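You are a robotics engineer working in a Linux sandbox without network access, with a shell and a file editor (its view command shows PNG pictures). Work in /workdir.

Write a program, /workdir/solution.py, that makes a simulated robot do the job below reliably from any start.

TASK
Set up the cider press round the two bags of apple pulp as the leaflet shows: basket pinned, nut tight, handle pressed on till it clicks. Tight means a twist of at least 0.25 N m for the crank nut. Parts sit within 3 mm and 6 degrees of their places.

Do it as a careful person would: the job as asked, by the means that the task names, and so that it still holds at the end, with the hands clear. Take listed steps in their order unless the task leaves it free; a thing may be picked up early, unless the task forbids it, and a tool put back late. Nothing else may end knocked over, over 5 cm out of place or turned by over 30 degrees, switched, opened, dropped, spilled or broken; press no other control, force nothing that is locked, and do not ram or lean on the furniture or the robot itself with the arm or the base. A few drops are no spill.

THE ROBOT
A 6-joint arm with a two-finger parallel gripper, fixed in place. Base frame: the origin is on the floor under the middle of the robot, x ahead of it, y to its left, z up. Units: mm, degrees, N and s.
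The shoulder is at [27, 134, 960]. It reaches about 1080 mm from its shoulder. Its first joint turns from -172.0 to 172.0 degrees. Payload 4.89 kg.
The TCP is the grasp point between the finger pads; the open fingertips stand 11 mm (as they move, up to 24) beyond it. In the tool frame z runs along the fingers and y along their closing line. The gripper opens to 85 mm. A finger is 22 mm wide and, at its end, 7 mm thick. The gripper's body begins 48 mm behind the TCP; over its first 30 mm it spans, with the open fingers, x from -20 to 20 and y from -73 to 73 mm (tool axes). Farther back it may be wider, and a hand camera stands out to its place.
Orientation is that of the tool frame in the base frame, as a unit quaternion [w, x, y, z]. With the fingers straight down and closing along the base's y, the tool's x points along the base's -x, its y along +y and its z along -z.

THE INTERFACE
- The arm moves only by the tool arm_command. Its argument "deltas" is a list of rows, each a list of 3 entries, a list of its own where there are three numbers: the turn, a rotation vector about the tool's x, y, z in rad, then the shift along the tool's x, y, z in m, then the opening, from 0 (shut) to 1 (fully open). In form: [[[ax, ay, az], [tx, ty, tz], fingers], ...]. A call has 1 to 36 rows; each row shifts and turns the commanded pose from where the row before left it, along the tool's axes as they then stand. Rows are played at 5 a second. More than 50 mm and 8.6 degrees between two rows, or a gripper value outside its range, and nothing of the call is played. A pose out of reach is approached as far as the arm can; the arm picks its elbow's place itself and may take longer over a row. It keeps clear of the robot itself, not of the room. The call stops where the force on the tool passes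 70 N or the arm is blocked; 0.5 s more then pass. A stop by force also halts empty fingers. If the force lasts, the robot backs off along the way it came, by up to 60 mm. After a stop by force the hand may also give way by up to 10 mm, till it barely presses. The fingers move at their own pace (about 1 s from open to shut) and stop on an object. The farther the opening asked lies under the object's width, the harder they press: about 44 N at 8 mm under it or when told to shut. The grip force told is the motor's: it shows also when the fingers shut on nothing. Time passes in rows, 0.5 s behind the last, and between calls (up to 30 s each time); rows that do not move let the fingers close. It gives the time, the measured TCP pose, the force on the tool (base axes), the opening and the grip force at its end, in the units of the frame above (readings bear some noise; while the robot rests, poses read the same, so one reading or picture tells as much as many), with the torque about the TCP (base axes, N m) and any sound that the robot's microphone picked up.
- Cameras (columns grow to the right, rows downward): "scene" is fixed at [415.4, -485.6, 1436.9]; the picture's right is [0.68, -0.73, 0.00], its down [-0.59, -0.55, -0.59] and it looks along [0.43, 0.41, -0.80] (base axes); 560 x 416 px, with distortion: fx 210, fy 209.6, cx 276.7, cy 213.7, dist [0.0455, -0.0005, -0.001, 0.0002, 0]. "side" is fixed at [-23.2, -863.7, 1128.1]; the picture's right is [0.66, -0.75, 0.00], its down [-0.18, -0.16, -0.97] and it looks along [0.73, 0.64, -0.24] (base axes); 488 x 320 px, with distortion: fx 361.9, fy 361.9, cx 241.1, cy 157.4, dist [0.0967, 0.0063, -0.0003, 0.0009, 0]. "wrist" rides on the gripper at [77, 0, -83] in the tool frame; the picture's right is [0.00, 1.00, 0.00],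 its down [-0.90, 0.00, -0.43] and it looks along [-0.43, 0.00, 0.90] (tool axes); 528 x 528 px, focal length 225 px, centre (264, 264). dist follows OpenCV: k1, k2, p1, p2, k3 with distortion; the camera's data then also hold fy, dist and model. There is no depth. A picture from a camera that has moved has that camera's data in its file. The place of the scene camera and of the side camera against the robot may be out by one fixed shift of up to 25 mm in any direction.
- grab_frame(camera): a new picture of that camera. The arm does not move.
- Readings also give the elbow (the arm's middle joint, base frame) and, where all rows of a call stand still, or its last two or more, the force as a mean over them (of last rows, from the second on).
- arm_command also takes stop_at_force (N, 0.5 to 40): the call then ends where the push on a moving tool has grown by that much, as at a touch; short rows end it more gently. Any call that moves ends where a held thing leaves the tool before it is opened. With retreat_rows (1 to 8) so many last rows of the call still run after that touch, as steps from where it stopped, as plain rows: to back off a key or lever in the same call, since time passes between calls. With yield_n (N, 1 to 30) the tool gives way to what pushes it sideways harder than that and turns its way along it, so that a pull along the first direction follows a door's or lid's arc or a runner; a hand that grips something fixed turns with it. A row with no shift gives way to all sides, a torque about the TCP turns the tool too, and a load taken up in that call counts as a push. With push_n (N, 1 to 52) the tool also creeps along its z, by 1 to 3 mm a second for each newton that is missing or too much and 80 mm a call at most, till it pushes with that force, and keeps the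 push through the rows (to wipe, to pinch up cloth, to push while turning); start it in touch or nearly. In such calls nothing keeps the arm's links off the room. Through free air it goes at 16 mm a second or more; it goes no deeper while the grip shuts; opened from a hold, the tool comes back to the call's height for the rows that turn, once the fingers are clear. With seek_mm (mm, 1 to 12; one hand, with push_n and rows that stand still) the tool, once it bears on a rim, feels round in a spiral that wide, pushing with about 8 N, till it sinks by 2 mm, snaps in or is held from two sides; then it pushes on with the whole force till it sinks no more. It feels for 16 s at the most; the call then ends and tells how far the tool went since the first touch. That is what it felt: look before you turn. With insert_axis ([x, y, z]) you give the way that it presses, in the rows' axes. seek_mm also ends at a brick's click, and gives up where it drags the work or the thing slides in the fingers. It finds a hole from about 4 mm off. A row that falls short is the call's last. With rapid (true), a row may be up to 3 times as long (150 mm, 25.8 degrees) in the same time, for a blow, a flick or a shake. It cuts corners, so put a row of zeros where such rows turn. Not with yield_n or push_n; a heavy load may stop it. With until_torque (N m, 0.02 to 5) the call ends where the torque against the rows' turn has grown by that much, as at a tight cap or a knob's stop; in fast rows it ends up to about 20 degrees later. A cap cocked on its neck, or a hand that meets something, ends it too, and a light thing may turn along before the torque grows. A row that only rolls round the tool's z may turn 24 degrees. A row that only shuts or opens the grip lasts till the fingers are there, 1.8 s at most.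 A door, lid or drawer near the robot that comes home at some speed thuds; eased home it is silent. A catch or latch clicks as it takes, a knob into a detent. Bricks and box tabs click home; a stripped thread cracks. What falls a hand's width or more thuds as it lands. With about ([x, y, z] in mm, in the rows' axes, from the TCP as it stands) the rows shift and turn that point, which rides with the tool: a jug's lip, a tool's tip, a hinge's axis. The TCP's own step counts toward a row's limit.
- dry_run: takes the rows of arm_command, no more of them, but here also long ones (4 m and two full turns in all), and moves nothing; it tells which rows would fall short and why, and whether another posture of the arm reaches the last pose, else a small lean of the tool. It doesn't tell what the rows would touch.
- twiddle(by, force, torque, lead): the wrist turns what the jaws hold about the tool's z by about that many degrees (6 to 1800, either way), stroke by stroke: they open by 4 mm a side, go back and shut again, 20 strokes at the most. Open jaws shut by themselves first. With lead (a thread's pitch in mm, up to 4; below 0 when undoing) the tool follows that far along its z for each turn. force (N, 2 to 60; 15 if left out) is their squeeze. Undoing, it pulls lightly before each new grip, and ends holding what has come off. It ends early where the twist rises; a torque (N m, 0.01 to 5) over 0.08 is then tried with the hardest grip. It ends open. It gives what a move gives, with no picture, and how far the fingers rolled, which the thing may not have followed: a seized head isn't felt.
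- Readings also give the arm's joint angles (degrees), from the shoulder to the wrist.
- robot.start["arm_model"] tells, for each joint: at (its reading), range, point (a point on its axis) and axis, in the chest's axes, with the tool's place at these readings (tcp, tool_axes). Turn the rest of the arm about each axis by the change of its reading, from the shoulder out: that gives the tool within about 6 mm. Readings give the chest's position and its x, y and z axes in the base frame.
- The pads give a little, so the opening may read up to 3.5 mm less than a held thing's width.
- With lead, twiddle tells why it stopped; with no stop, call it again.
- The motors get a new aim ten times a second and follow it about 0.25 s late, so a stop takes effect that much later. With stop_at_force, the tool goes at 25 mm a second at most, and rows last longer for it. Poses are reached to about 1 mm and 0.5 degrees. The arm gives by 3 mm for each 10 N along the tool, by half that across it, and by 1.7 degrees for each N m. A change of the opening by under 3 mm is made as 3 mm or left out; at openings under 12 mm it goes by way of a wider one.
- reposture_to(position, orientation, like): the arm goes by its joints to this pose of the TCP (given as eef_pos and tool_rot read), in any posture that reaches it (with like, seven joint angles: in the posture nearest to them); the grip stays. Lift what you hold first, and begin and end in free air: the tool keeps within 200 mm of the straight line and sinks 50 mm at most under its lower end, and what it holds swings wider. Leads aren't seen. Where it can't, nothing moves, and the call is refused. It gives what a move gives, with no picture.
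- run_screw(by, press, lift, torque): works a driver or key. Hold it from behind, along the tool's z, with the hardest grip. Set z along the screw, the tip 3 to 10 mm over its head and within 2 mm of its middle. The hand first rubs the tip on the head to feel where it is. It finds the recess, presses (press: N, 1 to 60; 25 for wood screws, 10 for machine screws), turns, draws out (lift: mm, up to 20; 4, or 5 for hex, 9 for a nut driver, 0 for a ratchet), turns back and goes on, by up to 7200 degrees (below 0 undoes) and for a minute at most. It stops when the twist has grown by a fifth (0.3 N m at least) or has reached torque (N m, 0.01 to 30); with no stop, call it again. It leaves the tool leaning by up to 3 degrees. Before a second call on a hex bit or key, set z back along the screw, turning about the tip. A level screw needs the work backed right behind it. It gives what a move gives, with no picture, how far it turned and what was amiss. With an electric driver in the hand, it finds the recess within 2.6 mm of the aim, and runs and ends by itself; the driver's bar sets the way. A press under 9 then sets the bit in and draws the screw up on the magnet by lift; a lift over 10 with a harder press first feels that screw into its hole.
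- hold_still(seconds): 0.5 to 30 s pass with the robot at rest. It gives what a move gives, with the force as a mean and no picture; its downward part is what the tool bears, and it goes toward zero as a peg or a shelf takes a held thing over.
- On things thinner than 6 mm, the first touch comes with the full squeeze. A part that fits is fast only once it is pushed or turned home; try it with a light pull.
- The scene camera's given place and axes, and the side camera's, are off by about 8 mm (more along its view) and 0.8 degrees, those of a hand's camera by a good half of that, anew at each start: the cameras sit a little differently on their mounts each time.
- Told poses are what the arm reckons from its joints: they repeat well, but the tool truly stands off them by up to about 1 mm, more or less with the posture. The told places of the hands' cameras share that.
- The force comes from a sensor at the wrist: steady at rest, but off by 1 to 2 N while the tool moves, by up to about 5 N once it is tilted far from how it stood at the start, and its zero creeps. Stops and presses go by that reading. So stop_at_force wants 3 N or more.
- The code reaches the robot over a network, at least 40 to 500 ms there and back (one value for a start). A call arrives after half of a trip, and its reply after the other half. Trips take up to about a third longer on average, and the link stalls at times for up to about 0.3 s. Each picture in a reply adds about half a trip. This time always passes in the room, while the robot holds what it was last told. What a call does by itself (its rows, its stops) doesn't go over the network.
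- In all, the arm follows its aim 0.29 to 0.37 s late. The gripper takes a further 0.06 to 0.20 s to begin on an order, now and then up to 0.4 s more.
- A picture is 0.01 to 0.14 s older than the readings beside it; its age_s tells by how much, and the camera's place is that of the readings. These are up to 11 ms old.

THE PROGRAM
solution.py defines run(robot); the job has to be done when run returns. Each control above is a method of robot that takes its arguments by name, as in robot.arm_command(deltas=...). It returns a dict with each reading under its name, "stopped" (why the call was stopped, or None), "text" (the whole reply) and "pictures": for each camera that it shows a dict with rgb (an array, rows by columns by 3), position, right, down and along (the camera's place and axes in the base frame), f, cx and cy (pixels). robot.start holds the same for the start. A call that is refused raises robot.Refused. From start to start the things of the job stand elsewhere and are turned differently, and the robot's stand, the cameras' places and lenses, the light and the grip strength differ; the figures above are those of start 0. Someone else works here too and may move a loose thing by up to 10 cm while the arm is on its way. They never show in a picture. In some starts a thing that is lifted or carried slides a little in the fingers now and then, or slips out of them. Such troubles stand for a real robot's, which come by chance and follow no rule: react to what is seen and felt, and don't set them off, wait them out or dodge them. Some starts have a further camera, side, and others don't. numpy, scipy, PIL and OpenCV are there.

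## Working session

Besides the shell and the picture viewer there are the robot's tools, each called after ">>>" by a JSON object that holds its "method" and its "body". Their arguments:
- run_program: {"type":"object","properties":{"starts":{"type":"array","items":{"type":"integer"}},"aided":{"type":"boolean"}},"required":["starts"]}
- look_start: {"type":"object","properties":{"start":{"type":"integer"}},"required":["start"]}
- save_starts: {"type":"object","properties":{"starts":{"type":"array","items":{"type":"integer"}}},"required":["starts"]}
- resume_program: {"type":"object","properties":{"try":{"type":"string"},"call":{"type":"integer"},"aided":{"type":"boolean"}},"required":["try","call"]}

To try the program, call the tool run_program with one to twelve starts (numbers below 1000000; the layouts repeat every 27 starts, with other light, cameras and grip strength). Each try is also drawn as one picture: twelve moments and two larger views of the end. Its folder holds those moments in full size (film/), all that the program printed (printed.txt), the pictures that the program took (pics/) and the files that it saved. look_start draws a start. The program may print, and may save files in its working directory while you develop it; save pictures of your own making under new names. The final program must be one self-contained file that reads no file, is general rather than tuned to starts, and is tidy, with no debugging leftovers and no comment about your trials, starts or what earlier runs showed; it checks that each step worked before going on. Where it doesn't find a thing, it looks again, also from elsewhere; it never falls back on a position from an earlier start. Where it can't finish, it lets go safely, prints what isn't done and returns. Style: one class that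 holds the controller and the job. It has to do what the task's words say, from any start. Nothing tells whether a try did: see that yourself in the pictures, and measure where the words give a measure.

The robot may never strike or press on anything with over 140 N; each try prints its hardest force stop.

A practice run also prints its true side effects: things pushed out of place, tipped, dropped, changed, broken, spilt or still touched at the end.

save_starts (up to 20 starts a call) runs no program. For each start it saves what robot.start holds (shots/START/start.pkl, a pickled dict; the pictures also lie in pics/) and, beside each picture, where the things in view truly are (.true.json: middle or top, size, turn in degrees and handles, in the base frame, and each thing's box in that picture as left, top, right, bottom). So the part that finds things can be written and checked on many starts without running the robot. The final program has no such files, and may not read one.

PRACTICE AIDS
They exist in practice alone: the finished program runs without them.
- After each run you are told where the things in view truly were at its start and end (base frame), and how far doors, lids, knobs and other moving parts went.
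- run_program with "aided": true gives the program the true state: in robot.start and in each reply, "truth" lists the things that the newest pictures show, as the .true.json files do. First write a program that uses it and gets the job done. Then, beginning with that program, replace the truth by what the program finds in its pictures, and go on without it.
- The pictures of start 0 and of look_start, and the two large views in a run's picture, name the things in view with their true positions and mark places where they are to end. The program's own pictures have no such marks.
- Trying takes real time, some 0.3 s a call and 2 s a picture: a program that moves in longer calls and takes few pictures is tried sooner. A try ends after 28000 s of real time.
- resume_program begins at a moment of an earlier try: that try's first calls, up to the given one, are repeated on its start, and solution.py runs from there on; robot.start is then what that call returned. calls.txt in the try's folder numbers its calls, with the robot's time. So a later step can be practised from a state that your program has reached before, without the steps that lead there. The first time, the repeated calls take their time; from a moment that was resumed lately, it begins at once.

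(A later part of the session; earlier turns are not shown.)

View /workdir/tmp/s1.png

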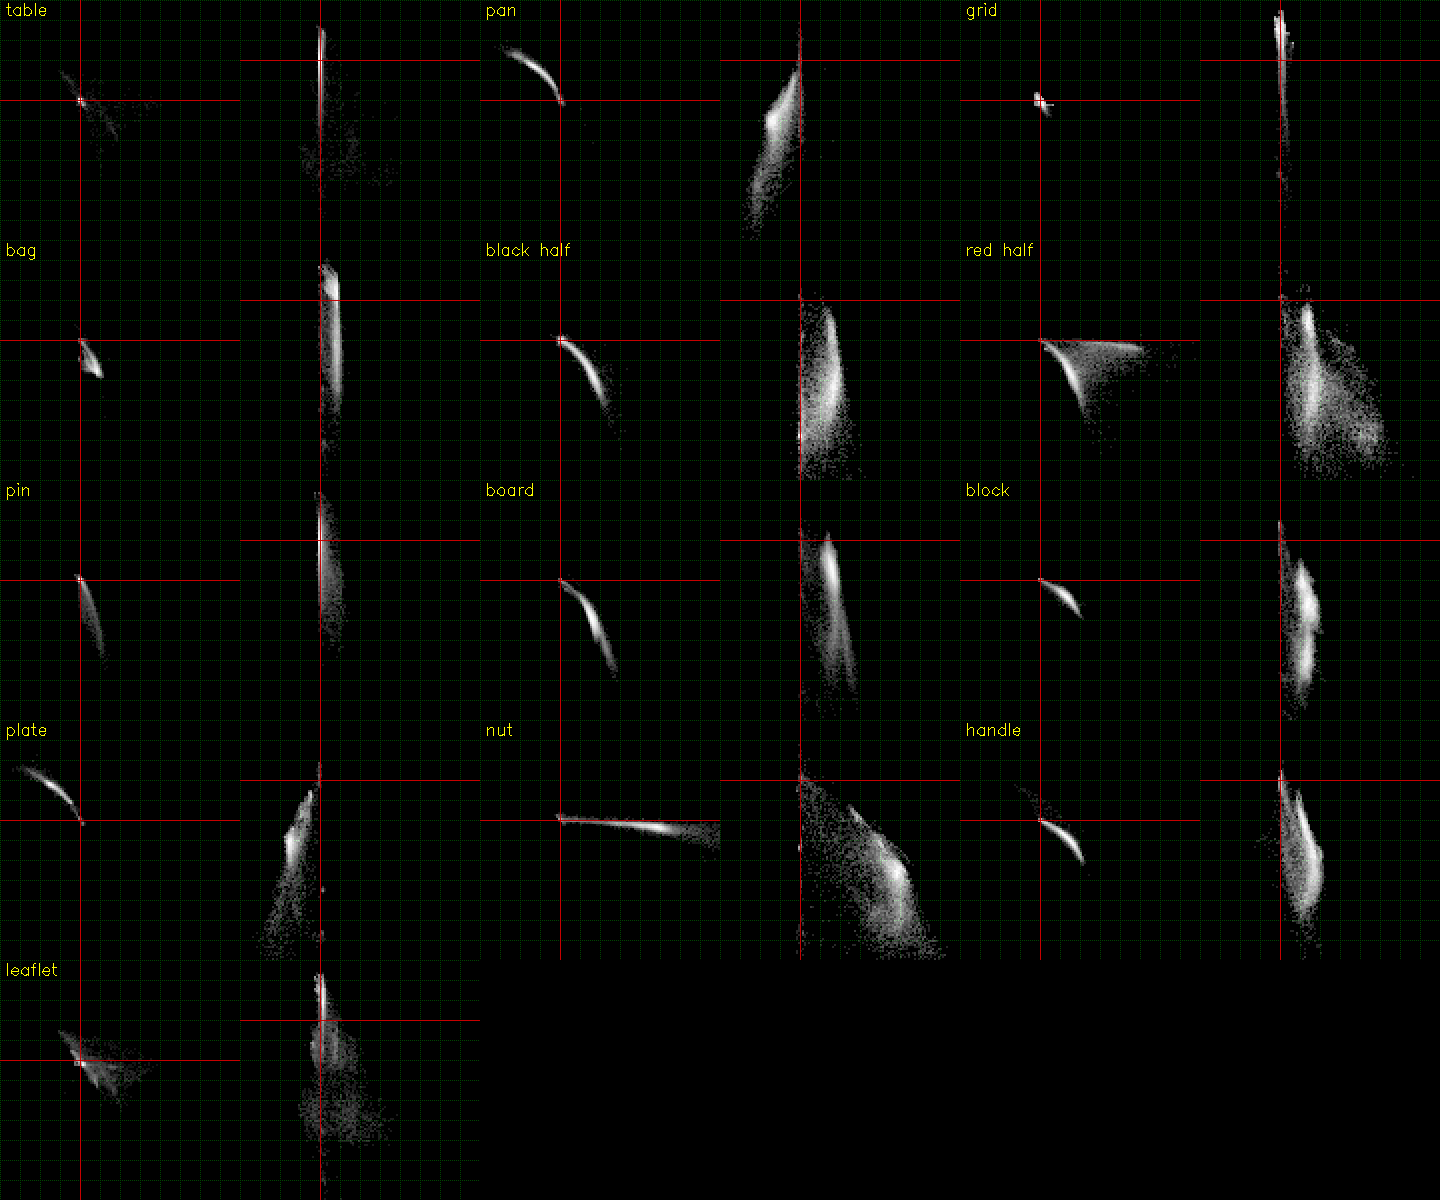

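```bash
cd /workdir && ls -la . src dev runs tmp && cat src/a_geometry.py src/b_kit.py
```

```text
.:
total 48
drwxr-xr-x  9 agent agent 4096 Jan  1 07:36 .
drwxr-xr-x 22 root  root  4096 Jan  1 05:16 ..
drwxr-xr-x  2 agent agent 4096 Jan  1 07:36 dev
drwxr-xr-x  2 agent agent 4096 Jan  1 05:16 pics
drwxr-xr-x 16 agent agent 4096 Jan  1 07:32 runs
drwxr-xr-x 32 agent agent 4096 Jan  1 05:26 shots
-rw-r--r--  1 agent agent 4307 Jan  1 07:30 solution.py
drwxr-xr-x  2 agent agent 4096 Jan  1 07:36 src
drwxr-xr-x  3 agent agent 4096 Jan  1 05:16 start0
drwxr-xr-x  2 agent agent 4096 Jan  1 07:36 tmp

dev:
total 64
drwxr-xr-x 2 agent agent 4096 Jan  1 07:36 .
drwxr-xr-x 9 agent agent 4096 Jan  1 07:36 ..
-rw-r--r-- 1 agent agent 3495 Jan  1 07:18 base.py
-rw-r--r-- 1 agent agent 2605 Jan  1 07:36 colstats.py
-rw-r--r-- 1 agent agent  405 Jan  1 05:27 e1.py
-rw-r--r-- 1 agent agent 1516 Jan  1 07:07 e2.py
-rw-r--r-- 1 agent agent 1686 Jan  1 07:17 e3.py
-rw-r--r-- 1 agent agent  812 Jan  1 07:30 e4.py
-rw-r--r-- 1 agent agent 8486 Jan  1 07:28 geo.py
-rw-r--r-- 1 agent agent  387 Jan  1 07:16 kin.py
-rw-r--r-- 1 agent agent 1802 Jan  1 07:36 lib.py
-rw-r--r-- 1 agent agent 1585 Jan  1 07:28 measure.py
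-rw-r--r-- 1 agent agent 4068 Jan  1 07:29 measure2.py
-rw-r--r-- 1 agent agent 3634 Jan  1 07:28 models.py

runs:
total 64
drwxr-xr-x 16 agent agent 4096 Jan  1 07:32 .
drwxr-xr-x  9 agent agent 4096 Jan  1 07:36 ..
drwxr-xr-x  3 agent agent 4096 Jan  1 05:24 002_start1
drwxr-xr-x  4 agent agent 4096 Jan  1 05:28 004_start20
drwxr-xr-x  4 agent agent 4096 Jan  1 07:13 005_start20
drwxr-xr-x  4 agent agent 4096 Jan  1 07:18 006_start9
drwxr-xr-x  4 agent agent 4096 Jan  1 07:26 007_start9
drwxr-xr-x  4 agent agent 4096 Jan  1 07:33 008_start27
drwxr-xr-x  4 agent agent 4096 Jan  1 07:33 008_start28
drwxr-xr-x  4 agent agent 4096 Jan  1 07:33 008_start29
drwxr-xr-x  4 agent agent 4096 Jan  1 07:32 008_start30
drwxr-xr-x  4 agent agent 4096 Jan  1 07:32 008_start31
drwxr-xr-x  4 agent agent 4096 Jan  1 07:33 008_start32
drwxr-xr-x  4 agent agent 4096 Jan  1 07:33 008_start33
drwxr-xr-x  4 agent agent 4096 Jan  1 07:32 008_start34
drwxr-xr-x  4 agent agent 4096 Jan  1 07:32 008_start35

src:
total 32
drwxr-xr-x 2 agent agent 4096 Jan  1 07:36 .
drwxr-xr-x 9 agent agent 4096 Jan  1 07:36 ..
-rw-r--r-- 1 agent agent 6196 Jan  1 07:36 a_geometry.py
-rw-r--r-- 1 agent agent 4912 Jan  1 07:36 b_kit.py
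-rw-r--r-- 1 agent agent 8114 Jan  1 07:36 c_vision.py

tmp:
total 22612
drwxr-xr-x 2 agent agent    4096 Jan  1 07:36 .
drwxr-xr-x 9 agent agent    4096 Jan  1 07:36 ..
-rw-r--r-- 1 agent agent    1580 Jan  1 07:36 cal.pkl
-rw-r--r-- 1 agent agent     641 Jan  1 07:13 crop.py
-rw-r--r-- 1 agent agent    6984 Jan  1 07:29 fit.pkl
-rw-r--r-- 1 agent agent     733 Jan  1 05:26 lay.py
-rw-r--r-- 1 agent agent 4222307 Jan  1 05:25 m_scene.png
-rw-r--r-- 1 agent agent 4514876 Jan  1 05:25 m_side.png
-rw-r--r-- 1 agent agent 4880941 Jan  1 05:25 m_wrist.png
-rw-r--r-- 1 agent agent     769 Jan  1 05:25 mont.py
-rw-r--r-- 1 agent agent  320070 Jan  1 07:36 s1.png
-rw-r--r-- 1 agent agent 3497565 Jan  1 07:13 s2.png
-rw-r--r-- 1 agent agent 4133101 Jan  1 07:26 sheet.png
-rw-r--r-- 1 agent agent     777 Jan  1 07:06 sheet.py
-rw-r--r-- 1 agent agent     730 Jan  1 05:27 tri.py
-rw-r--r-- 1 agent agent 1526215 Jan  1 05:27 up.png
-rw-r--r-- 1 agent agent     235 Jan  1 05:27 up.py
"""Sets up a cider press round two bags of apple pulp, in the leaflet's order.

Every part has a mesh model. Parts are found by colour and outline in the wrist camera's pictures
and located by fitting the model's edges; the same fit calibrates the camera and tells how a part
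sits in the fingers. Grasps and paths are chosen against the arm's reach and a height map of the
table. Units: mm, degrees, N. Poses are 4 x 4 matrices.
"""
from itertools import product
from types import SimpleNamespace

import cv2
import numpy as np
from scipy.spatial.transform import Rotation


# ---------------------------------------------------------------- poses

def unit(v):
    v = np.asarray(v, float)
    return v / np.linalg.norm(v, axis=-1, keepdims=True)


def frame(rot=np.eye(3), pos=(0, 0, 0)):
    pose = np.eye(4)
    pose[:3, :3], pose[:3, 3] = rot, pos
    return pose


def shift(x, y, z):
    return frame(pos=(x, y, z))


def turn(axis, degrees):
    c, s = np.cos(np.radians(degrees)), np.sin(np.radians(degrees))
    i, j = {"x": (1, 2), "y": (2, 0), "z": (0, 1)}[axis]
    pose = np.eye(4)
    pose[i, i], pose[i, j], pose[j, i], pose[j, j] = c, -s, s, c
    return pose


def twist(v):
    """The pose of a shift v[:3] and a rotation vector v[3:] (rad)."""
    return frame(Rotation.from_rotvec(v[3:]).as_matrix(), v[:3])


def inv(pose):
    return frame(pose[:3, :3].T, -pose[:3, :3].T @ pose[:3, 3])


def apply(pose, points):
    return np.asarray(points, float) @ pose[:3, :3].T + pose[:3, 3]


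def raised(pose, height):
    return shift(0, 0, height) @ pose


def angle_between(a, b):
    return np.degrees(np.arccos(np.clip((np.sum(a[:3, :3] * b[:3, :3]) - 1) / 2, -1, 1)))


def heading(v):
    return np.degrees(np.arctan2(v[1], v[0]))


def wrapped(degrees, period=360):
    return (degrees + period / 2) % period - period / 2


def pointing(yaw, lean=0):
    """Fingers down, leant about their closing line to point toward yaw; the camera is behind."""
    return turn("z", yaw) @ turn("y", 180 - lean)


# ---------------------------------------------------------------- meshes

def loft(rings, closed):
    """Vertices and outward triangles of the solid through a row of cross-sections."""
    rings = np.asarray(rings, float)
    n, m = rings.shape[:2]
    faces = []
    for i, j in product(range(n if closed else n - 1), range(m)):
        a, b = i * m + j, i * m + (j + 1) % m
        c, d = (i + 1) % n * m + j, (i + 1) % n * m + (j + 1) % m
        faces += [(a, c, d), (a, d, b)]
    if not closed:
        last = (n - 1) * m
        for j in range(1, m - 1):
            faces += [(0, j, j + 1), (last, last + j + 1, last + j)]
    vertices, faces = rings.reshape(-1, 3), np.array(faces)
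    volume = np.sum(vertices[faces[:, 0]] * np.cross(vertices[faces[:, 1]], vertices[faces[:, 2]]))
    return vertices, faces if volume > 0 else faces[:, ::-1]


def lathe(profile, n=32, arc=None, at=np.eye(4)):
    r, z = np.array(profile, float).T
    a = np.radians(np.linspace(*arc, n + 1) if arc else np.arange(n) * 360 / n)[:, None]
    return loft(apply(at, np.stack([r * np.cos(a), r * np.sin(a), z + 0 * a], -1)), not arc)


def tube(r0, r1, z0, z1, n=32, arc=None, at=np.eye(4)):
    return lathe([(r0, z0), (r1, z0), (r1, z1), (r0, z1)], n, arc, at)


def prism(outline, z0, z1, at=np.eye(4)):
    return loft([apply(at, [(x, y, z) for x, y in outline]) for z in (z0, z1)], False)


def box(x0, x1, y0, y1, z0, z1):
    return prism([(x0, y0), (x1, y0), (x1, y1), (x0, y1)], z0, z1)


def half_disc(profile, gap, n=24):
    """A turned profile, cut off along y = gap."""
    r, z = np.array(profile, float).T
    first = np.arcsin(gap / r)
    a = first + (np.pi - 2 * first) * np.linspace(0, 1, n + 1)[:, None]
    return loft(np.stack([r * np.cos(a), r * np.sin(a), z + 0 * a], -1), False)


def skin(solids, spacing):
    """Points spread over the solids' surfaces."""
    points = []
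    for vertices, faces in solids:
        for corners in vertices[faces]:
            longest = np.linalg.norm(np.roll(corners, 1, 0) - np.roll(corners, 2, 0), axis=1).argmax()
            a, b, c = np.roll(corners, -longest, 0)
            u, v = np.meshgrid(*[np.linspace(0, 1, int(np.linalg.norm(e - a) / spacing) + 2) for e in (b, c)])
            inside = u + v < 1.001
            points.append(a + u[inside, None] * (b - a) + v[inside, None] * (c - a))
    points = np.vstack(points)
    cells = np.round(points / (0.6 * spacing)).astype(np.int64) @ (1, 1 << 20, 1 << 40)
    return points[np.unique(cells, return_index=True)[1]]


def make_shape(solids, paints, spacing=2.5, grain=1.0):
    """A part's model: triangles, sample points on the edges that can show, and surface points."""
    starts = np.cumsum([0] + [len(v) for v, _ in solids])
    vertices = np.vstack([v for v, _ in solids])
    faces = np.vstack([f + s for (_, f), s in zip(solids, starts)])
    normals = np.cross(vertices[faces[:, 1]] - vertices[faces[:, 0]], vertices[faces[:, 2]] - vertices[faces[:, 0]])
    real = np.linalg.norm(normals, axis=1) > 1e-6
    faces, normals = faces[real], unit(normals[real])
    sides = {}
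    for k, face in enumerate(faces.tolist()):
        for a, b in zip(face, face[1:] + face[:1]):
            sides.setdefault((min(a, b), max(a, b)), []).append(k)
    rows = []
    for (a, b), pair in sides.items():
        if len(pair) == 2 and normals[pair[0]] @ normals[pair[1]] < 0.9995:
            n = max(1, round(np.linalg.norm(vertices[a] - vertices[b]) / spacing))
            rows += [(a, b, *pair, (i + 0.5) / n) for i in range(n)]
    rows = np.array(rows)
    a, b, left, right = rows[:, :4].astype(int).T
    middle = (vertices.min(0) + vertices.max(0)) / 2
    return SimpleNamespace(
        vertices=vertices, faces=faces, normals=normals, paints=paints, middle=middle,
        radius=np.linalg.norm(vertices - middle, axis=1).max(),
        points=vertices[a] + (vertices[b] - vertices[a]) * rows[:, 4:], tangents=unit(vertices[b] - vertices[a]),
        left=normals[left], right=normals[right], crease=np.sum(normals[left] * normals[right], 1) < 0.6,
        fine=skin(solids, grain), medium=skin(solids, 2 * grain), coarse=skin(solids, 6 * grain))


# ---------------------------------------------------------------- the kit
# A part's frame has its origin under its bottom face, on its own or the spindle's axis.
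# The pan's spout points along -y. Heights are measured from the table top.

PAN_FLOOR, SPINDLE_TOP = 36.0, 171.0
GRID_TOP, BAG_TOP, BOARD_TOP, BLOCK_TOP, PLATE_TOP = 44.0, 96.0, 110.0, 134.0, 154.0
EYE_X, EYE_TOP, BLOCK_X = 82.2, 54.5, 28.0
PIN_SHAFT, PEG_X, ARM_TOP, PEG_TOP = 23.0, 48.0, 18.0, 31.0


def kit_shapes():
    def disc(hole, radius, thick, hub, height, n=40):
        return [lathe([(hole, 0), (radius, 0), (radius, thick), (hub, thick), (hub, height), (hole, height)], n)]

    def basket_half(eye):
        staves = [tube(60.3, 68.1, 0, 70, 2, (81.5 + k * 19.65, 98.5 + k * 19.65)) for k in range(-4, 5)]
        hoops = [tube(68.1, 70.1, z, z + 14.5, 24, (3, 177)) for z in (9.4, 39.6)]
        return staves + hoops + [tube(3.6, 8.6, eye, eye + 6.2, 20, at=shift(x, 0, 0)) for x in (-EYE_X, EYE_X)]

    pan = [tube(89, 93.3, 33, 48.5, 56, (-81, 261)), tube(0, 89, 33, PAN_FLOOR, 56), box(-12, 12, -119.5, -88, 33, 35.9),
           lathe([(0, PAN_FLOOR), (6.8, PAN_FLOOR), (6.8, SPINDLE_TOP - 2), (5.3, SPINDLE_TOP), (0, SPINDLE_TOP)], 24)]
    for s in (-1, 1):
        pan += [box(s * 12, s * 15.2, -119.5, -92, 33, 45), box(s * 60.7, s * 72, -1, 1, PAN_FLOOR, 44)]
    lug = [(71.7, PAN_FLOOR), (77.4, PAN_FLOOR), (77.4, 44.5), (73.9, 44.5), (71.7, 41.5)]
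    pan += [prism(lug, -4.8, 4.8, turn("z", a) @ turn("x", 90)) for a in (55, 125, 235, 305)]

    angles = np.radians(np.arange(48) * 7.5)
    hub = loft([[(q * np.cos(a), q * np.sin(a), z) for q, z in ((7.3, 0), (r, 0), (r, 20), (7.3, 20))]
                for a, r in zip(angles, 18.15 + 1.3 * np.cos(6 * angles))], True)
    ball = [(10 * np.sin(a), 15 - 10 * np.cos(a)) for a in np.radians(np.arange(0, 181, 22.5))]
    nut = [hub, box(16, 55.7, -6.5, 6.5, 11.5, ARM_TOP), tube(0, 3.2, ARM_TOP, PEG_TOP, 16, at=shift(PEG_X, 0, 0)),
           lathe(ball, 16, at=shift(-32.9, 0, 0)), box(-25, -16, -5, 5, 11.5, ARM_TOP)]

    bag = [(15.9, 0), (52.4, 0), (54.8, 1), (55.8, 3.4), (55.8, 48), (54.8, 50.4), (52.4, 51.4), (15.9, 51.4)]
    board = [half_disc([(9.4, 0), (58, 0), (58, 14), (9.4, 14)], 2), box(-6.5, 6.5, 22.2, 49.7, 14, 29.5)]
    pin = [(0, 0), (1.2, 0), (2.5, 4), (2.5, PIN_SHAFT), (7.4, PIN_SHAFT), (7.4, 38), (6.4, 39), (0, 39)]
    handle = [(0, 12), (4.2, 12), (4.2, 0), (9, 0), (9.3, 12.8), (11.1, 22), (11.3, 30.6), (10.8, 35.3), (7.9, 37.8), (0, 37.8)]
    leaflet = prism([(-77, 0), (-75, 0), (77, 263), (75, 264)], -210, 210, turn("x", 90))
    return {
        "pan": make_shape(pan, ["blue"], 3.5),
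        "grid": make_shape(disc(7.8, 58.6, 8, 13, 22), ["white"]),
        "bag": make_shape([half_disc(bag, 1.8)], ["pulp", "gold"]),
        "black half": make_shape(basket_half(40.4), ["wood", "brown", "black"], 3.5),
        "red half": make_shape(basket_half(48.3), ["wood", "brown", "red"], 3.5),
        "pin": make_shape([lathe(pin, 20)], ["gold", "pulp"], 1.2),
        "board": make_shape(board, ["wood"]),
        "block": make_shape([box(-11.8, 11.8, -41.7, 41.7, 0, 23.7)], ["brown"]),
        "plate": make_shape(disc(8.1, 42, 7, 14.9, 20), ["blue"]),
        "nut": make_shape(nut, ["red"], 2),
        "handle": make_shape([lathe(handle, 20)], ["brown"], 1.5),
        "stand": make_shape(disc(3.6, 19, 3, 11, 26, 24), ["brown"]),
        "leaflet": make_shape([leaflet], ["white"], 10, 3),
    }


# ---------------------------------------------------------------- the hand

CAMERA = frame(np.array([[0, -0.9029, -0.4298], [1, 0, 0], [0, -0.4298, 0.9029]]), (76.8, 0, -82.8))


def fingertip(opening):
    """How far the fingertips stand beyond the TCP; the links swing forward as they shut."""
    return np.sqrt(57.15 ** 2 - (opening / 2 - 5.4) ** 2) - 32.4


def finger_solids(opening):
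    h, tip = opening / 2, fingertip(opening)
    knee_y, knee_z = np.interp(opening, [0, 40, 85], [65, 70, 71]), np.interp(opening, [0, 40, 85], [-73, -78, -95])
    outer = [(h + 1, tip - 38), (h + 12, tip - 34), (h + 31, tip - 44), (h + 33, tip - 56), (knee_y, knee_z + 8),
             (knee_y, knee_z - 6), (30, -92), (30, -48), (h + 3, tip - 50)]
    inner = [(h + 1, tip - 42), (h + 13, tip - 46), (20, -80), (7, -74)]
    side = frame(np.array([[0, 0, 1], [1, 0, 0], [0, 1, 0]]))
    solids = [prism([(-30, -48), (30, -48), (44, -75), (38, -98), (-38, -98), (-44, -75)], -18, 18, side)]
    for s in (-1, 1):
        solids += [prism([(s * y, z) for y, z in outer], -15, 15, side),
                   prism([(s * y, z) for y, z in inner], -19.5, 19.5, side)]
    return [box(-11, 11, s * h, s * (h + 7), tip - 38, tip) for s in (-1, 1)] + solids


def housing_solids():
    return [tube(0, 39, -150, -98, 16), box(-58, -36, -25, 25, -124, -80),
            box(64, 104, -18, 18, -122, -80), box(38, 70, -8, 8, -134, -108)]
```

```bash
cd /workdir && cat src/c_vision.py dev/lib.py dev/base.py dev/e4.py; nproc; free -g; python3 -c "import cv2, numpy, scipy; print(cv2.__version__, numpy.__version__, scipy.__version__)"
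```

```text
# ---------------------------------------------------------------- pictures and edges

def make_picture(data, opening, mount):
    u, _, vt = np.linalg.svd(np.array([data["right"], data["down"], data["along"]]).T)
    pic = SimpleNamespace(soft=cv2.GaussianBlur(data["rgb"].astype(np.float32), (0, 0), 0.7), f=data["f"],
                          centre=np.array([data["cx"], data["cy"]]) - 0.5, told=frame(u @ vt, data["position"]), paints=None)
    remount(pic, mount)
    mask = np.zeros(data["rgb"].shape[:2], np.uint8)
    for vertices, faces in finger_solids(opening) + housing_solids()[:1]:
        seen = apply(inv(CAMERA @ mount), vertices)
        seen[:, 2] = np.maximum(seen[:, 2], 5)
        for corners in np.round(pixels(pic, seen)[faces]).astype(np.int32):
            cv2.fillConvexPoly(mask, corners, 1)
    pic.hand = cv2.dilate(mask, np.ones((7, 7), np.uint8)) > 0
    return pic


def remount(pic, mount):
    pic.pose = pic.told @ mount
    pic.view = inv(pic.pose)


def pixels(pic, seen):
    """Picture coordinates of points given in the camera's frame."""
    return seen[..., :2] / seen[..., 2:] * pic.f + pic.centre


def on_plane(pic, uv, height):
    """Where the rays through picture points meet a level plane (far away if they never do)."""
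    xy = (np.asarray(uv, float) - pic.centre) / pic.f
    rays = np.concatenate([xy, np.ones_like(xy[..., :1])], -1) @ pic.pose[:3, :3].T
    return pic.pose[:3, 3] + rays * (height - pic.pose[2, 3]) / np.minimum(rays[..., 2:], -1e-3)


def in_view(pic, seen):
    """Which points of the camera's frame fall inside the picture and beside the hand."""
    uv = np.round(pixels(pic, np.c_[seen[:, :2], np.maximum(seen[:, 2], 1)])).astype(int)
    good = (seen[:, 2] > 20) & ((uv > 5) & (uv < np.array(pic.hand.shape[::-1]) - 6)).all(1)
    good[good] = ~pic.hand[uv[good, 1], uv[good, 0]]
    return good


def hidden(seen, placed):
    """Which points of the camera's frame lie behind any of the (shape, pose in that frame)."""
    behind = np.zeros(len(seen), bool)
    if not len(seen):
        return behind
    uv = seen[:, :2] / seen[:, 2:]
    low, high, sight = uv.min(0), uv.max(0), unit(seen)
    for shape, pose in placed:
        middle = apply(pose, shape.middle)
        if np.min(middle @ middle - np.maximum(sight @ middle, 0) ** 2) > shape.radius ** 2:
            continue
        corners = apply(pose, shape.vertices)[shape.faces]
        facing = np.sum(shape.normals @ pose[:3, :3].T * corners[:, 0], 1) < -1e-3
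        corners = corners[facing & (corners[:, :, 2].min(1) > 5)]
        flat = corners[..., :2] / corners[..., 2:]
        corners = corners[((flat.max(1) > low) & (flat.min(1) < high)).all(1)]
        if len(corners):
            share = np.linalg.inv(corners.transpose(0, 2, 1)).transpose(1, 0, 2).astype(np.float32) @ seen.T.astype(np.float32)
            behind |= ((share.min(0) > 0) & (share.sum(0) > 1 + 1 / seen[:, 2])).any(0)
    return behind


def visible_edges(pic, shape, pose, scene):
    """Indices of the shape's edge points that the picture should show."""
    local = pic.view @ pose
    to_eye = inv(local)[:3, 3] - shape.points
    left, right = np.sum(shape.left * to_eye, 1) > 0, np.sum(shape.right * to_eye, 1) > 0
    seen = apply(local, shape.points)
    index = np.flatnonzero((left != right) | (shape.crease & left))
    index = index[in_view(pic, seen[index])]
    return index[~hidden(seen[index], [(shape, local)] + [(s, pic.view @ p) for s, p in scene])]


def match_edges(pic, seen, tangents, reach):
    """Normals in the picture, offsets along them to the nearest strong edge, and those edges' weights."""
    uv = pixels(pic, seen)
    along = pixels(pic, seen + tangents * 0.1) - uv
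    along /= np.linalg.norm(along, axis=1, keepdims=True) + 1e-9
    normal = along[:, ::-1] * (1, -1)
    steps = np.arange(-reach - 1.5, reach + 1.6, 0.5)
    line = uv[:, None] + normal[:, None] * steps[:, None]
    profile = sum(cv2.remap(pic.soft, (line + along[:, None] * k).astype(np.float32), None, cv2.INTER_LINEAR,
                            borderMode=cv2.BORDER_REPLICATE) for k in (-1.2, 0, 1.2)) / 3
    slope = np.linalg.norm(profile[:, 2:] - profile[:, :-2], axis=2)
    peak = (slope[:, 1:-1] >= slope[:, :-2]) & (slope[:, 1:-1] > slope[:, 2:])
    merit = peak * np.minimum(slope[:, 1:-1], 25) * np.exp(-0.5 * (steps[2:-2] / (0.7 * reach)) ** 2)
    rows, k = np.arange(len(seen)), merit.argmax(1)
    before, top, after = slope[rows, k], slope[rows, k + 1], slope[rows, k + 2]
    offset = steps[k + 2] + 0.25 * (after - before) / np.maximum(2 * top - before - after, 1e-3) * peak[rows, k]
    return normal, offset, np.clip((top - 3) / 9, 0, 1) * peak[rows, k]


def edge_equations(pic, shape, pose, index, reach):
    """Weighted edge offsets, and their derivatives by a motion of the part (about its middle, in base
    axes) and by a motion of the camera."""
    local = pic.view @ pose
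    seen = apply(local, shape.points[index])
    normal, offset, weight = match_edges(pic, seen, shape.tangents[index] @ local[:3, :3].T, reach)
    pull = np.c_[normal, -np.sum(normal * seen[:, :2], 1) / seen[:, 2]] * pic.f / seen[:, 2:]
    in_base = pull @ pic.pose[:3, :3].T
    lever = (shape.points[index] - shape.middle) @ pose[:3, :3].T
    return (offset, weight / (1 + (offset / (reach / 4)) ** 2),
            np.c_[in_base, np.cross(lever, in_base)], -np.c_[pull, np.cross(seen, pull)])


def moved(shape, pose, motion):
    middle = apply(pose, shape.middle)
    return shift(*middle) @ twist(motion) @ shift(*-middle) @ pose


def freedom(shifts, turns, axes=np.eye(3)):
    """Stiffness of a pose that may be off by about so many mm and degrees along the given axes."""
    both = np.kron(np.eye(2), axes)
    return both @ np.diag(1 / np.r_[shifts, np.radians(turns)] ** 2) @ both.T * 4


ON_TABLE = freedom((30, 30, 0.1), (0.05, 0.05, 30))


def fit(pics, shape, pose, stiffness, scene=(), reaches=(6, 4, 3, 2, 2)):
    """Moves the pose till the model's edges lie on the pictures'. Returns the pose, the share of edge
    points that then match, and how many were in view."""
    total = np.zeros(6)
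    for step, reach in enumerate(reaches):
        if step % 2 == 0:
            shown = [(pic, visible_edges(pic, shape, pose, scene)) for pic in pics]
        terms = [edge_equations(pic, shape, pose, index, reach)[:3] for pic, index in shown if len(index)]
        if not terms:
            return pose, 0.0, 0
        offset, weight, rows = (np.concatenate(t) for t in zip(*terms))
        motion = np.linalg.solve(stiffness + rows.T @ (rows * weight[:, None]), rows.T @ (weight * offset) - stiffness @ total)
        total += motion
        pose = moved(shape, pose, motion)
    return pose, float(np.mean(weight)), len(weight)


def calibrate(pics, parts, mount, reaches):
    """Fits the camera's mount, the table's height and the poses of the parts on it together.
    Returns the mount and how far the table is higher than was thought."""
    rise = 0.0
    for reach in reaches:
        size = 7 + 3 * len(parts)
        matrix, vector = np.diag([0.1] * 3 + [1e3] * 3 + [0.01] + [0.01, 0.01, 10] * len(parts)), np.zeros(size)
        for (k, part), pic in product(enumerate(parts), pics):
            index = visible_edges(pic, part.shape, part.pose, [(p.shape, p.pose) for p in parts if p is not part])
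            if len(index):
                offset, weight, by_part, by_camera = edge_equations(pic, part.shape, part.pose, index, reach)
                rows, columns = np.c_[by_camera, by_part[:, [2, 0, 1, 5]]], np.r_[0:7, 7 + 3 * k:10 + 3 * k]
                matrix[np.ix_(columns, columns)] += rows.T @ (rows * weight[:, None])
                vector[columns] += rows.T @ (weight * offset)
        step = np.linalg.solve(matrix, vector)
        mount, rise = mount @ twist(step[:6]), rise + step[6]
        for part, (x, y, yaw) in zip(parts, step[7:].reshape(-1, 3)):
            part.pose = moved(part.shape, part.pose, np.array([x, y, step[6], 0, 0, yaw]))
        for pic in pics:
            remount(pic, mount)
    return mount, rise


import glob,pickle,sys,time
exec(''.join(open(f).read() for f in sorted(glob.glob('/workdir/src/[a-y]_*.py'))))
np.set_printoptions(precision=2,suppress=True,linewidth=170)
import os
SH=kit_shapes()
NAMES={'press pan':'pan','drain grid':'grid','apple pulp bag':'bag','black basket half':'black half','red basket half':'red half','basket pin':'pin','pressing board':'board','press block':'block','thrust plate':'plate','crank nut':'nut','crank handle':'handle','leaflet':'leaflet'}
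def truth_pose(t):
    k=NAMES[t['name']]; m=SH[k].middle.copy()
    if k=='pan': m[2]=85.5
    if k=='leaflet': return shift(*t['centre'][:2],735)@turn('z',t['yaw']+90)@shift(-19,0,0)
    return shift(*t['centre'])@turn('z',t['yaw'])@(turn('y',t['tilt']) if t['tilt']>30 else np.eye(4))@shift(*-m)
def overlay(pic,items,crop=None,size=400):
    pts=[pixels(pic,apply(pic.view@P,S.points[visible_edges(pic,S,P,[x for x in items if x[1] is not P])])) for S,P in items]
    if crop is None: c=np.array([264,230.]); h=264
    else:
        uv=pts[crop] if len(pts[crop]) else np.array([[164,164],[364,364.]]); c=(uv.min(0)+uv.max(0))/2; h=max(35,(uv.max(0)-uv.min(0)).max()/2+12)
    k=size/2/h; M=np.array([[k,0,size/2-k*c[0]],[0,k,size/2-k*c[1]]])
    im=cv2.warpAffine(pic.soft[:,:,::-1],M,(size,size),flags=cv2.INTER_CUBIC); im=(255*np.clip(im/230,0,1)**.75).astype(np.uint8)
    for j,uv in enumerate(pts):
        for u in uv@M[:,:2].T+M[:,2]: cv2.circle(im,tuple(np.round(u*16).astype(int)),10,(0,255,0) if j==crop or crop is None else (255,255,0),-1,cv2.LINE_AA,4)
    return np.ascontiguousarray(im[::-1,::-1])
def sheet(ims,cols,name='/workdir/tmp/s1.png'):
    ims=list(ims)
    while len(ims)%cols: ims.append(ims[0]*0)
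    cv2.imwrite(name,np.vstack([np.hstack(ims[i:i+cols]) for i in range(0,len(ims),cols)]))
import numpy as np, cv2, json, pickle
from scipy.spatial.transform import Rotation as Rot

def unit(v):
    v=np.asarray(v,float); return v/np.linalg.norm(v)
def rz(a): return Rot.from_euler('z',a,degrees=True).as_matrix()
def ry(a): return Rot.from_euler('y',a,degrees=True).as_matrix()
def rx(a): return Rot.from_euler('x',a,degrees=True).as_matrix()
def down(yaw,lean=0):
    return rz(yaw)@np.diag([-1.,1,-1])@ry(-lean)
CAM=np.array([77.,0,-83]); CAMR=np.array([[0,1,0],[-.9018,0,-.432],[-.432,0,.9018]]).T
def wrist(p,z):
    c=p-242*z-np.array([60,0,960.])
    q1=np.arctan2(c[1],c[0])-np.arcsin(134/np.hypot(c[0],c[1]))
    n=np.array([-np.sin(q1),np.cos(q1),0]); e=np.array([np.cos(q1),np.sin(q1),0])
    a=unit(np.cross(z,n)); w=c-100*a
    return a,np.hypot(w@e,w[2])
def roll(p,R):
    a,d=wrist(p,R[:,2]); return np.degrees(np.arctan2(a@R[:,1],-a@R[:,0]))
def ok(p,R): return wrist(p,R[:,2])[1]<811 and abs(roll(p,R))<172

class Dev:
    def __init__(s,robot):
        s.r=robot; s.take(robot.start); s.cp,s.cR=s.p.copy(),s.R.copy(); s.open=robot.start['opening']/85.2; s.open=min(1.,s.open); s.shots=[]; s.v=True
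    def take(s,o):
        s.o=o; s.p=np.array(o['eef_pos'],float); q=o['tool_rot']; s.R=Rot.from_quat([q[1],q[2],q[3],q[0]]).as_matrix(); return o
    def path(s,p0,R0,p1,R1,step,ang):
        r0,r1=roll(p0,R0),roll(p1,R1); z0,z1=R0[:,2],R1[:,2]
        n=int(max(1,np.ceil(np.linalg.norm(p1-p0)/step),np.ceil(Rot.from_matrix(R0.T@R1).magnitude()*57.3/ang)))
        while True:
            out=[(p0,R0)]
            for t in np.arange(1,n+1)/n:
                p=p0+(p1-p0)*t; z=unit(z0+(z1-z0)*t); a,d=wrist(p,z)
                out.append((p,np.array([-a,np.cross(z,-a),z]).T@rz(r0+(r1-r0)*t)))
            m=max(Rot.from_matrix(a[1].T@b[1]).magnitude()*57.3 for a,b in zip(out,out[1:]))
            if m<=ang+.01: return out[1:]
            n=max(n+1,int(n*m/ang))
    def via(s,way,step=45,ang=8,**k):
        poses=[]; p,R=s.cp,s.cR
        for p1,R1 in way:
            p1=np.array(p1,float); R1=R if R1 is None else R1
            poses+=s.path(p,R,p1,R1,step,ang); p,R=p1,R1
        while poses:
            rows=[]
            for p,R in poses[:36]:
                rows.append([list(Rot.from_matrix(s.cR.T@R).as_rotvec()),list(s.cR.T@(p-s.cp)/1000),s.open]); s.cp,s.cR=p,R
            poses=poses[36:]
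            s.take(s.r.arm_command(deltas=rows,**k))
            if s.o['stopped']: break
        e=Rot.from_matrix(s.R.T@R).magnitude()
        if s.v or s.o['stopped']: print('go',np.round(p,1),'err',np.round(s.p-p,1),round(np.degrees(e),2),s.o['stopped'],s.o['contact_force'],s.o['joint angles'][-1],'t',s.o['time'])
        if s.o['stopped']: s.cp,s.cR=s.p.copy(),s.R.copy()
        return s.o
    def go(s,p,R=None,**k): return s.via([(p,R)],**k)
    def grip(s,mm,n=1):
        s.open=float(np.clip(mm/85,0,1))
        s.take(s.r.arm_command(deltas=[[[0,0,0],[0,0,0],s.open]]*n))
        print('grip',mm,s.o['opening'],s.o['finger_force'],s.o['contact_force'],s.o['wrist_torque'])
    def snap(s,tag='',cam='wrist'):
        o=s.r.grab_frame(camera=cam)
        pic=dict(o['pictures'][cam]); pic['tag']=tag; pic['p']=s.p.copy(); pic['R']=s.R.copy(); pic['truth']=o.get('truth'); pic['opening']=s.o['opening']
        s.shots.append(pic); return pic
    def camlook(s,target,dist,yaw,elev):
        R=down(yaw,90-elev-25.6)
        return np.array(target)-R@CAMR[:,2]*dist-R@CAM,R
    def save(s):
        pickle.dump(s.shots,open('shots.pkl','wb'))
def run(robot):
    d=Dev(robot); d.v=False
    def view(b,r,z):
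        p=np.array([60,0,z])+rz(b)@[r,0,0]; d.go(p,down(b)); d.snap('s%d'%b)
    b0=np.degrees(np.arctan2(d.p[1],d.p[0]-60))
    d.go([d.p[0],d.p[1],1130])
    for b in ((-45,0,45) if b0<0 else (45,0,-45)): view(b,600,1130)
    pan=[t for s in d.shots for t in s['truth'] if t['name']=='press pan'][0]
    c=np.array(pan['centre'])+rz(pan['yaw'])@[0,13.5,0]; bp=np.degrees(np.arctan2(c[1],c[0]-60))
    for k in ((42,21,0,-21,-42) if b>0 else (-42,-21,0,21,42)): view(bp+k,760 if k else 700,1060)
    for yaw,elev in [(-120,70),(-60,48),(0,85),(60,48),(120,70)]:
        for dist in (230,260,290):
            p,R=d.camlook([c[0],c[1],790],dist,bp+yaw,elev)
            if p[2]>945: break
        if ok(p,R): d.go(p,R); d.snap('pan')
    d.save()
2
               total        used        free      shared  buff/cache   available
Mem:               3           0           3           0           0           3
Swap:              0           0           0
4.12.0 2.3.5 1.16.1
```

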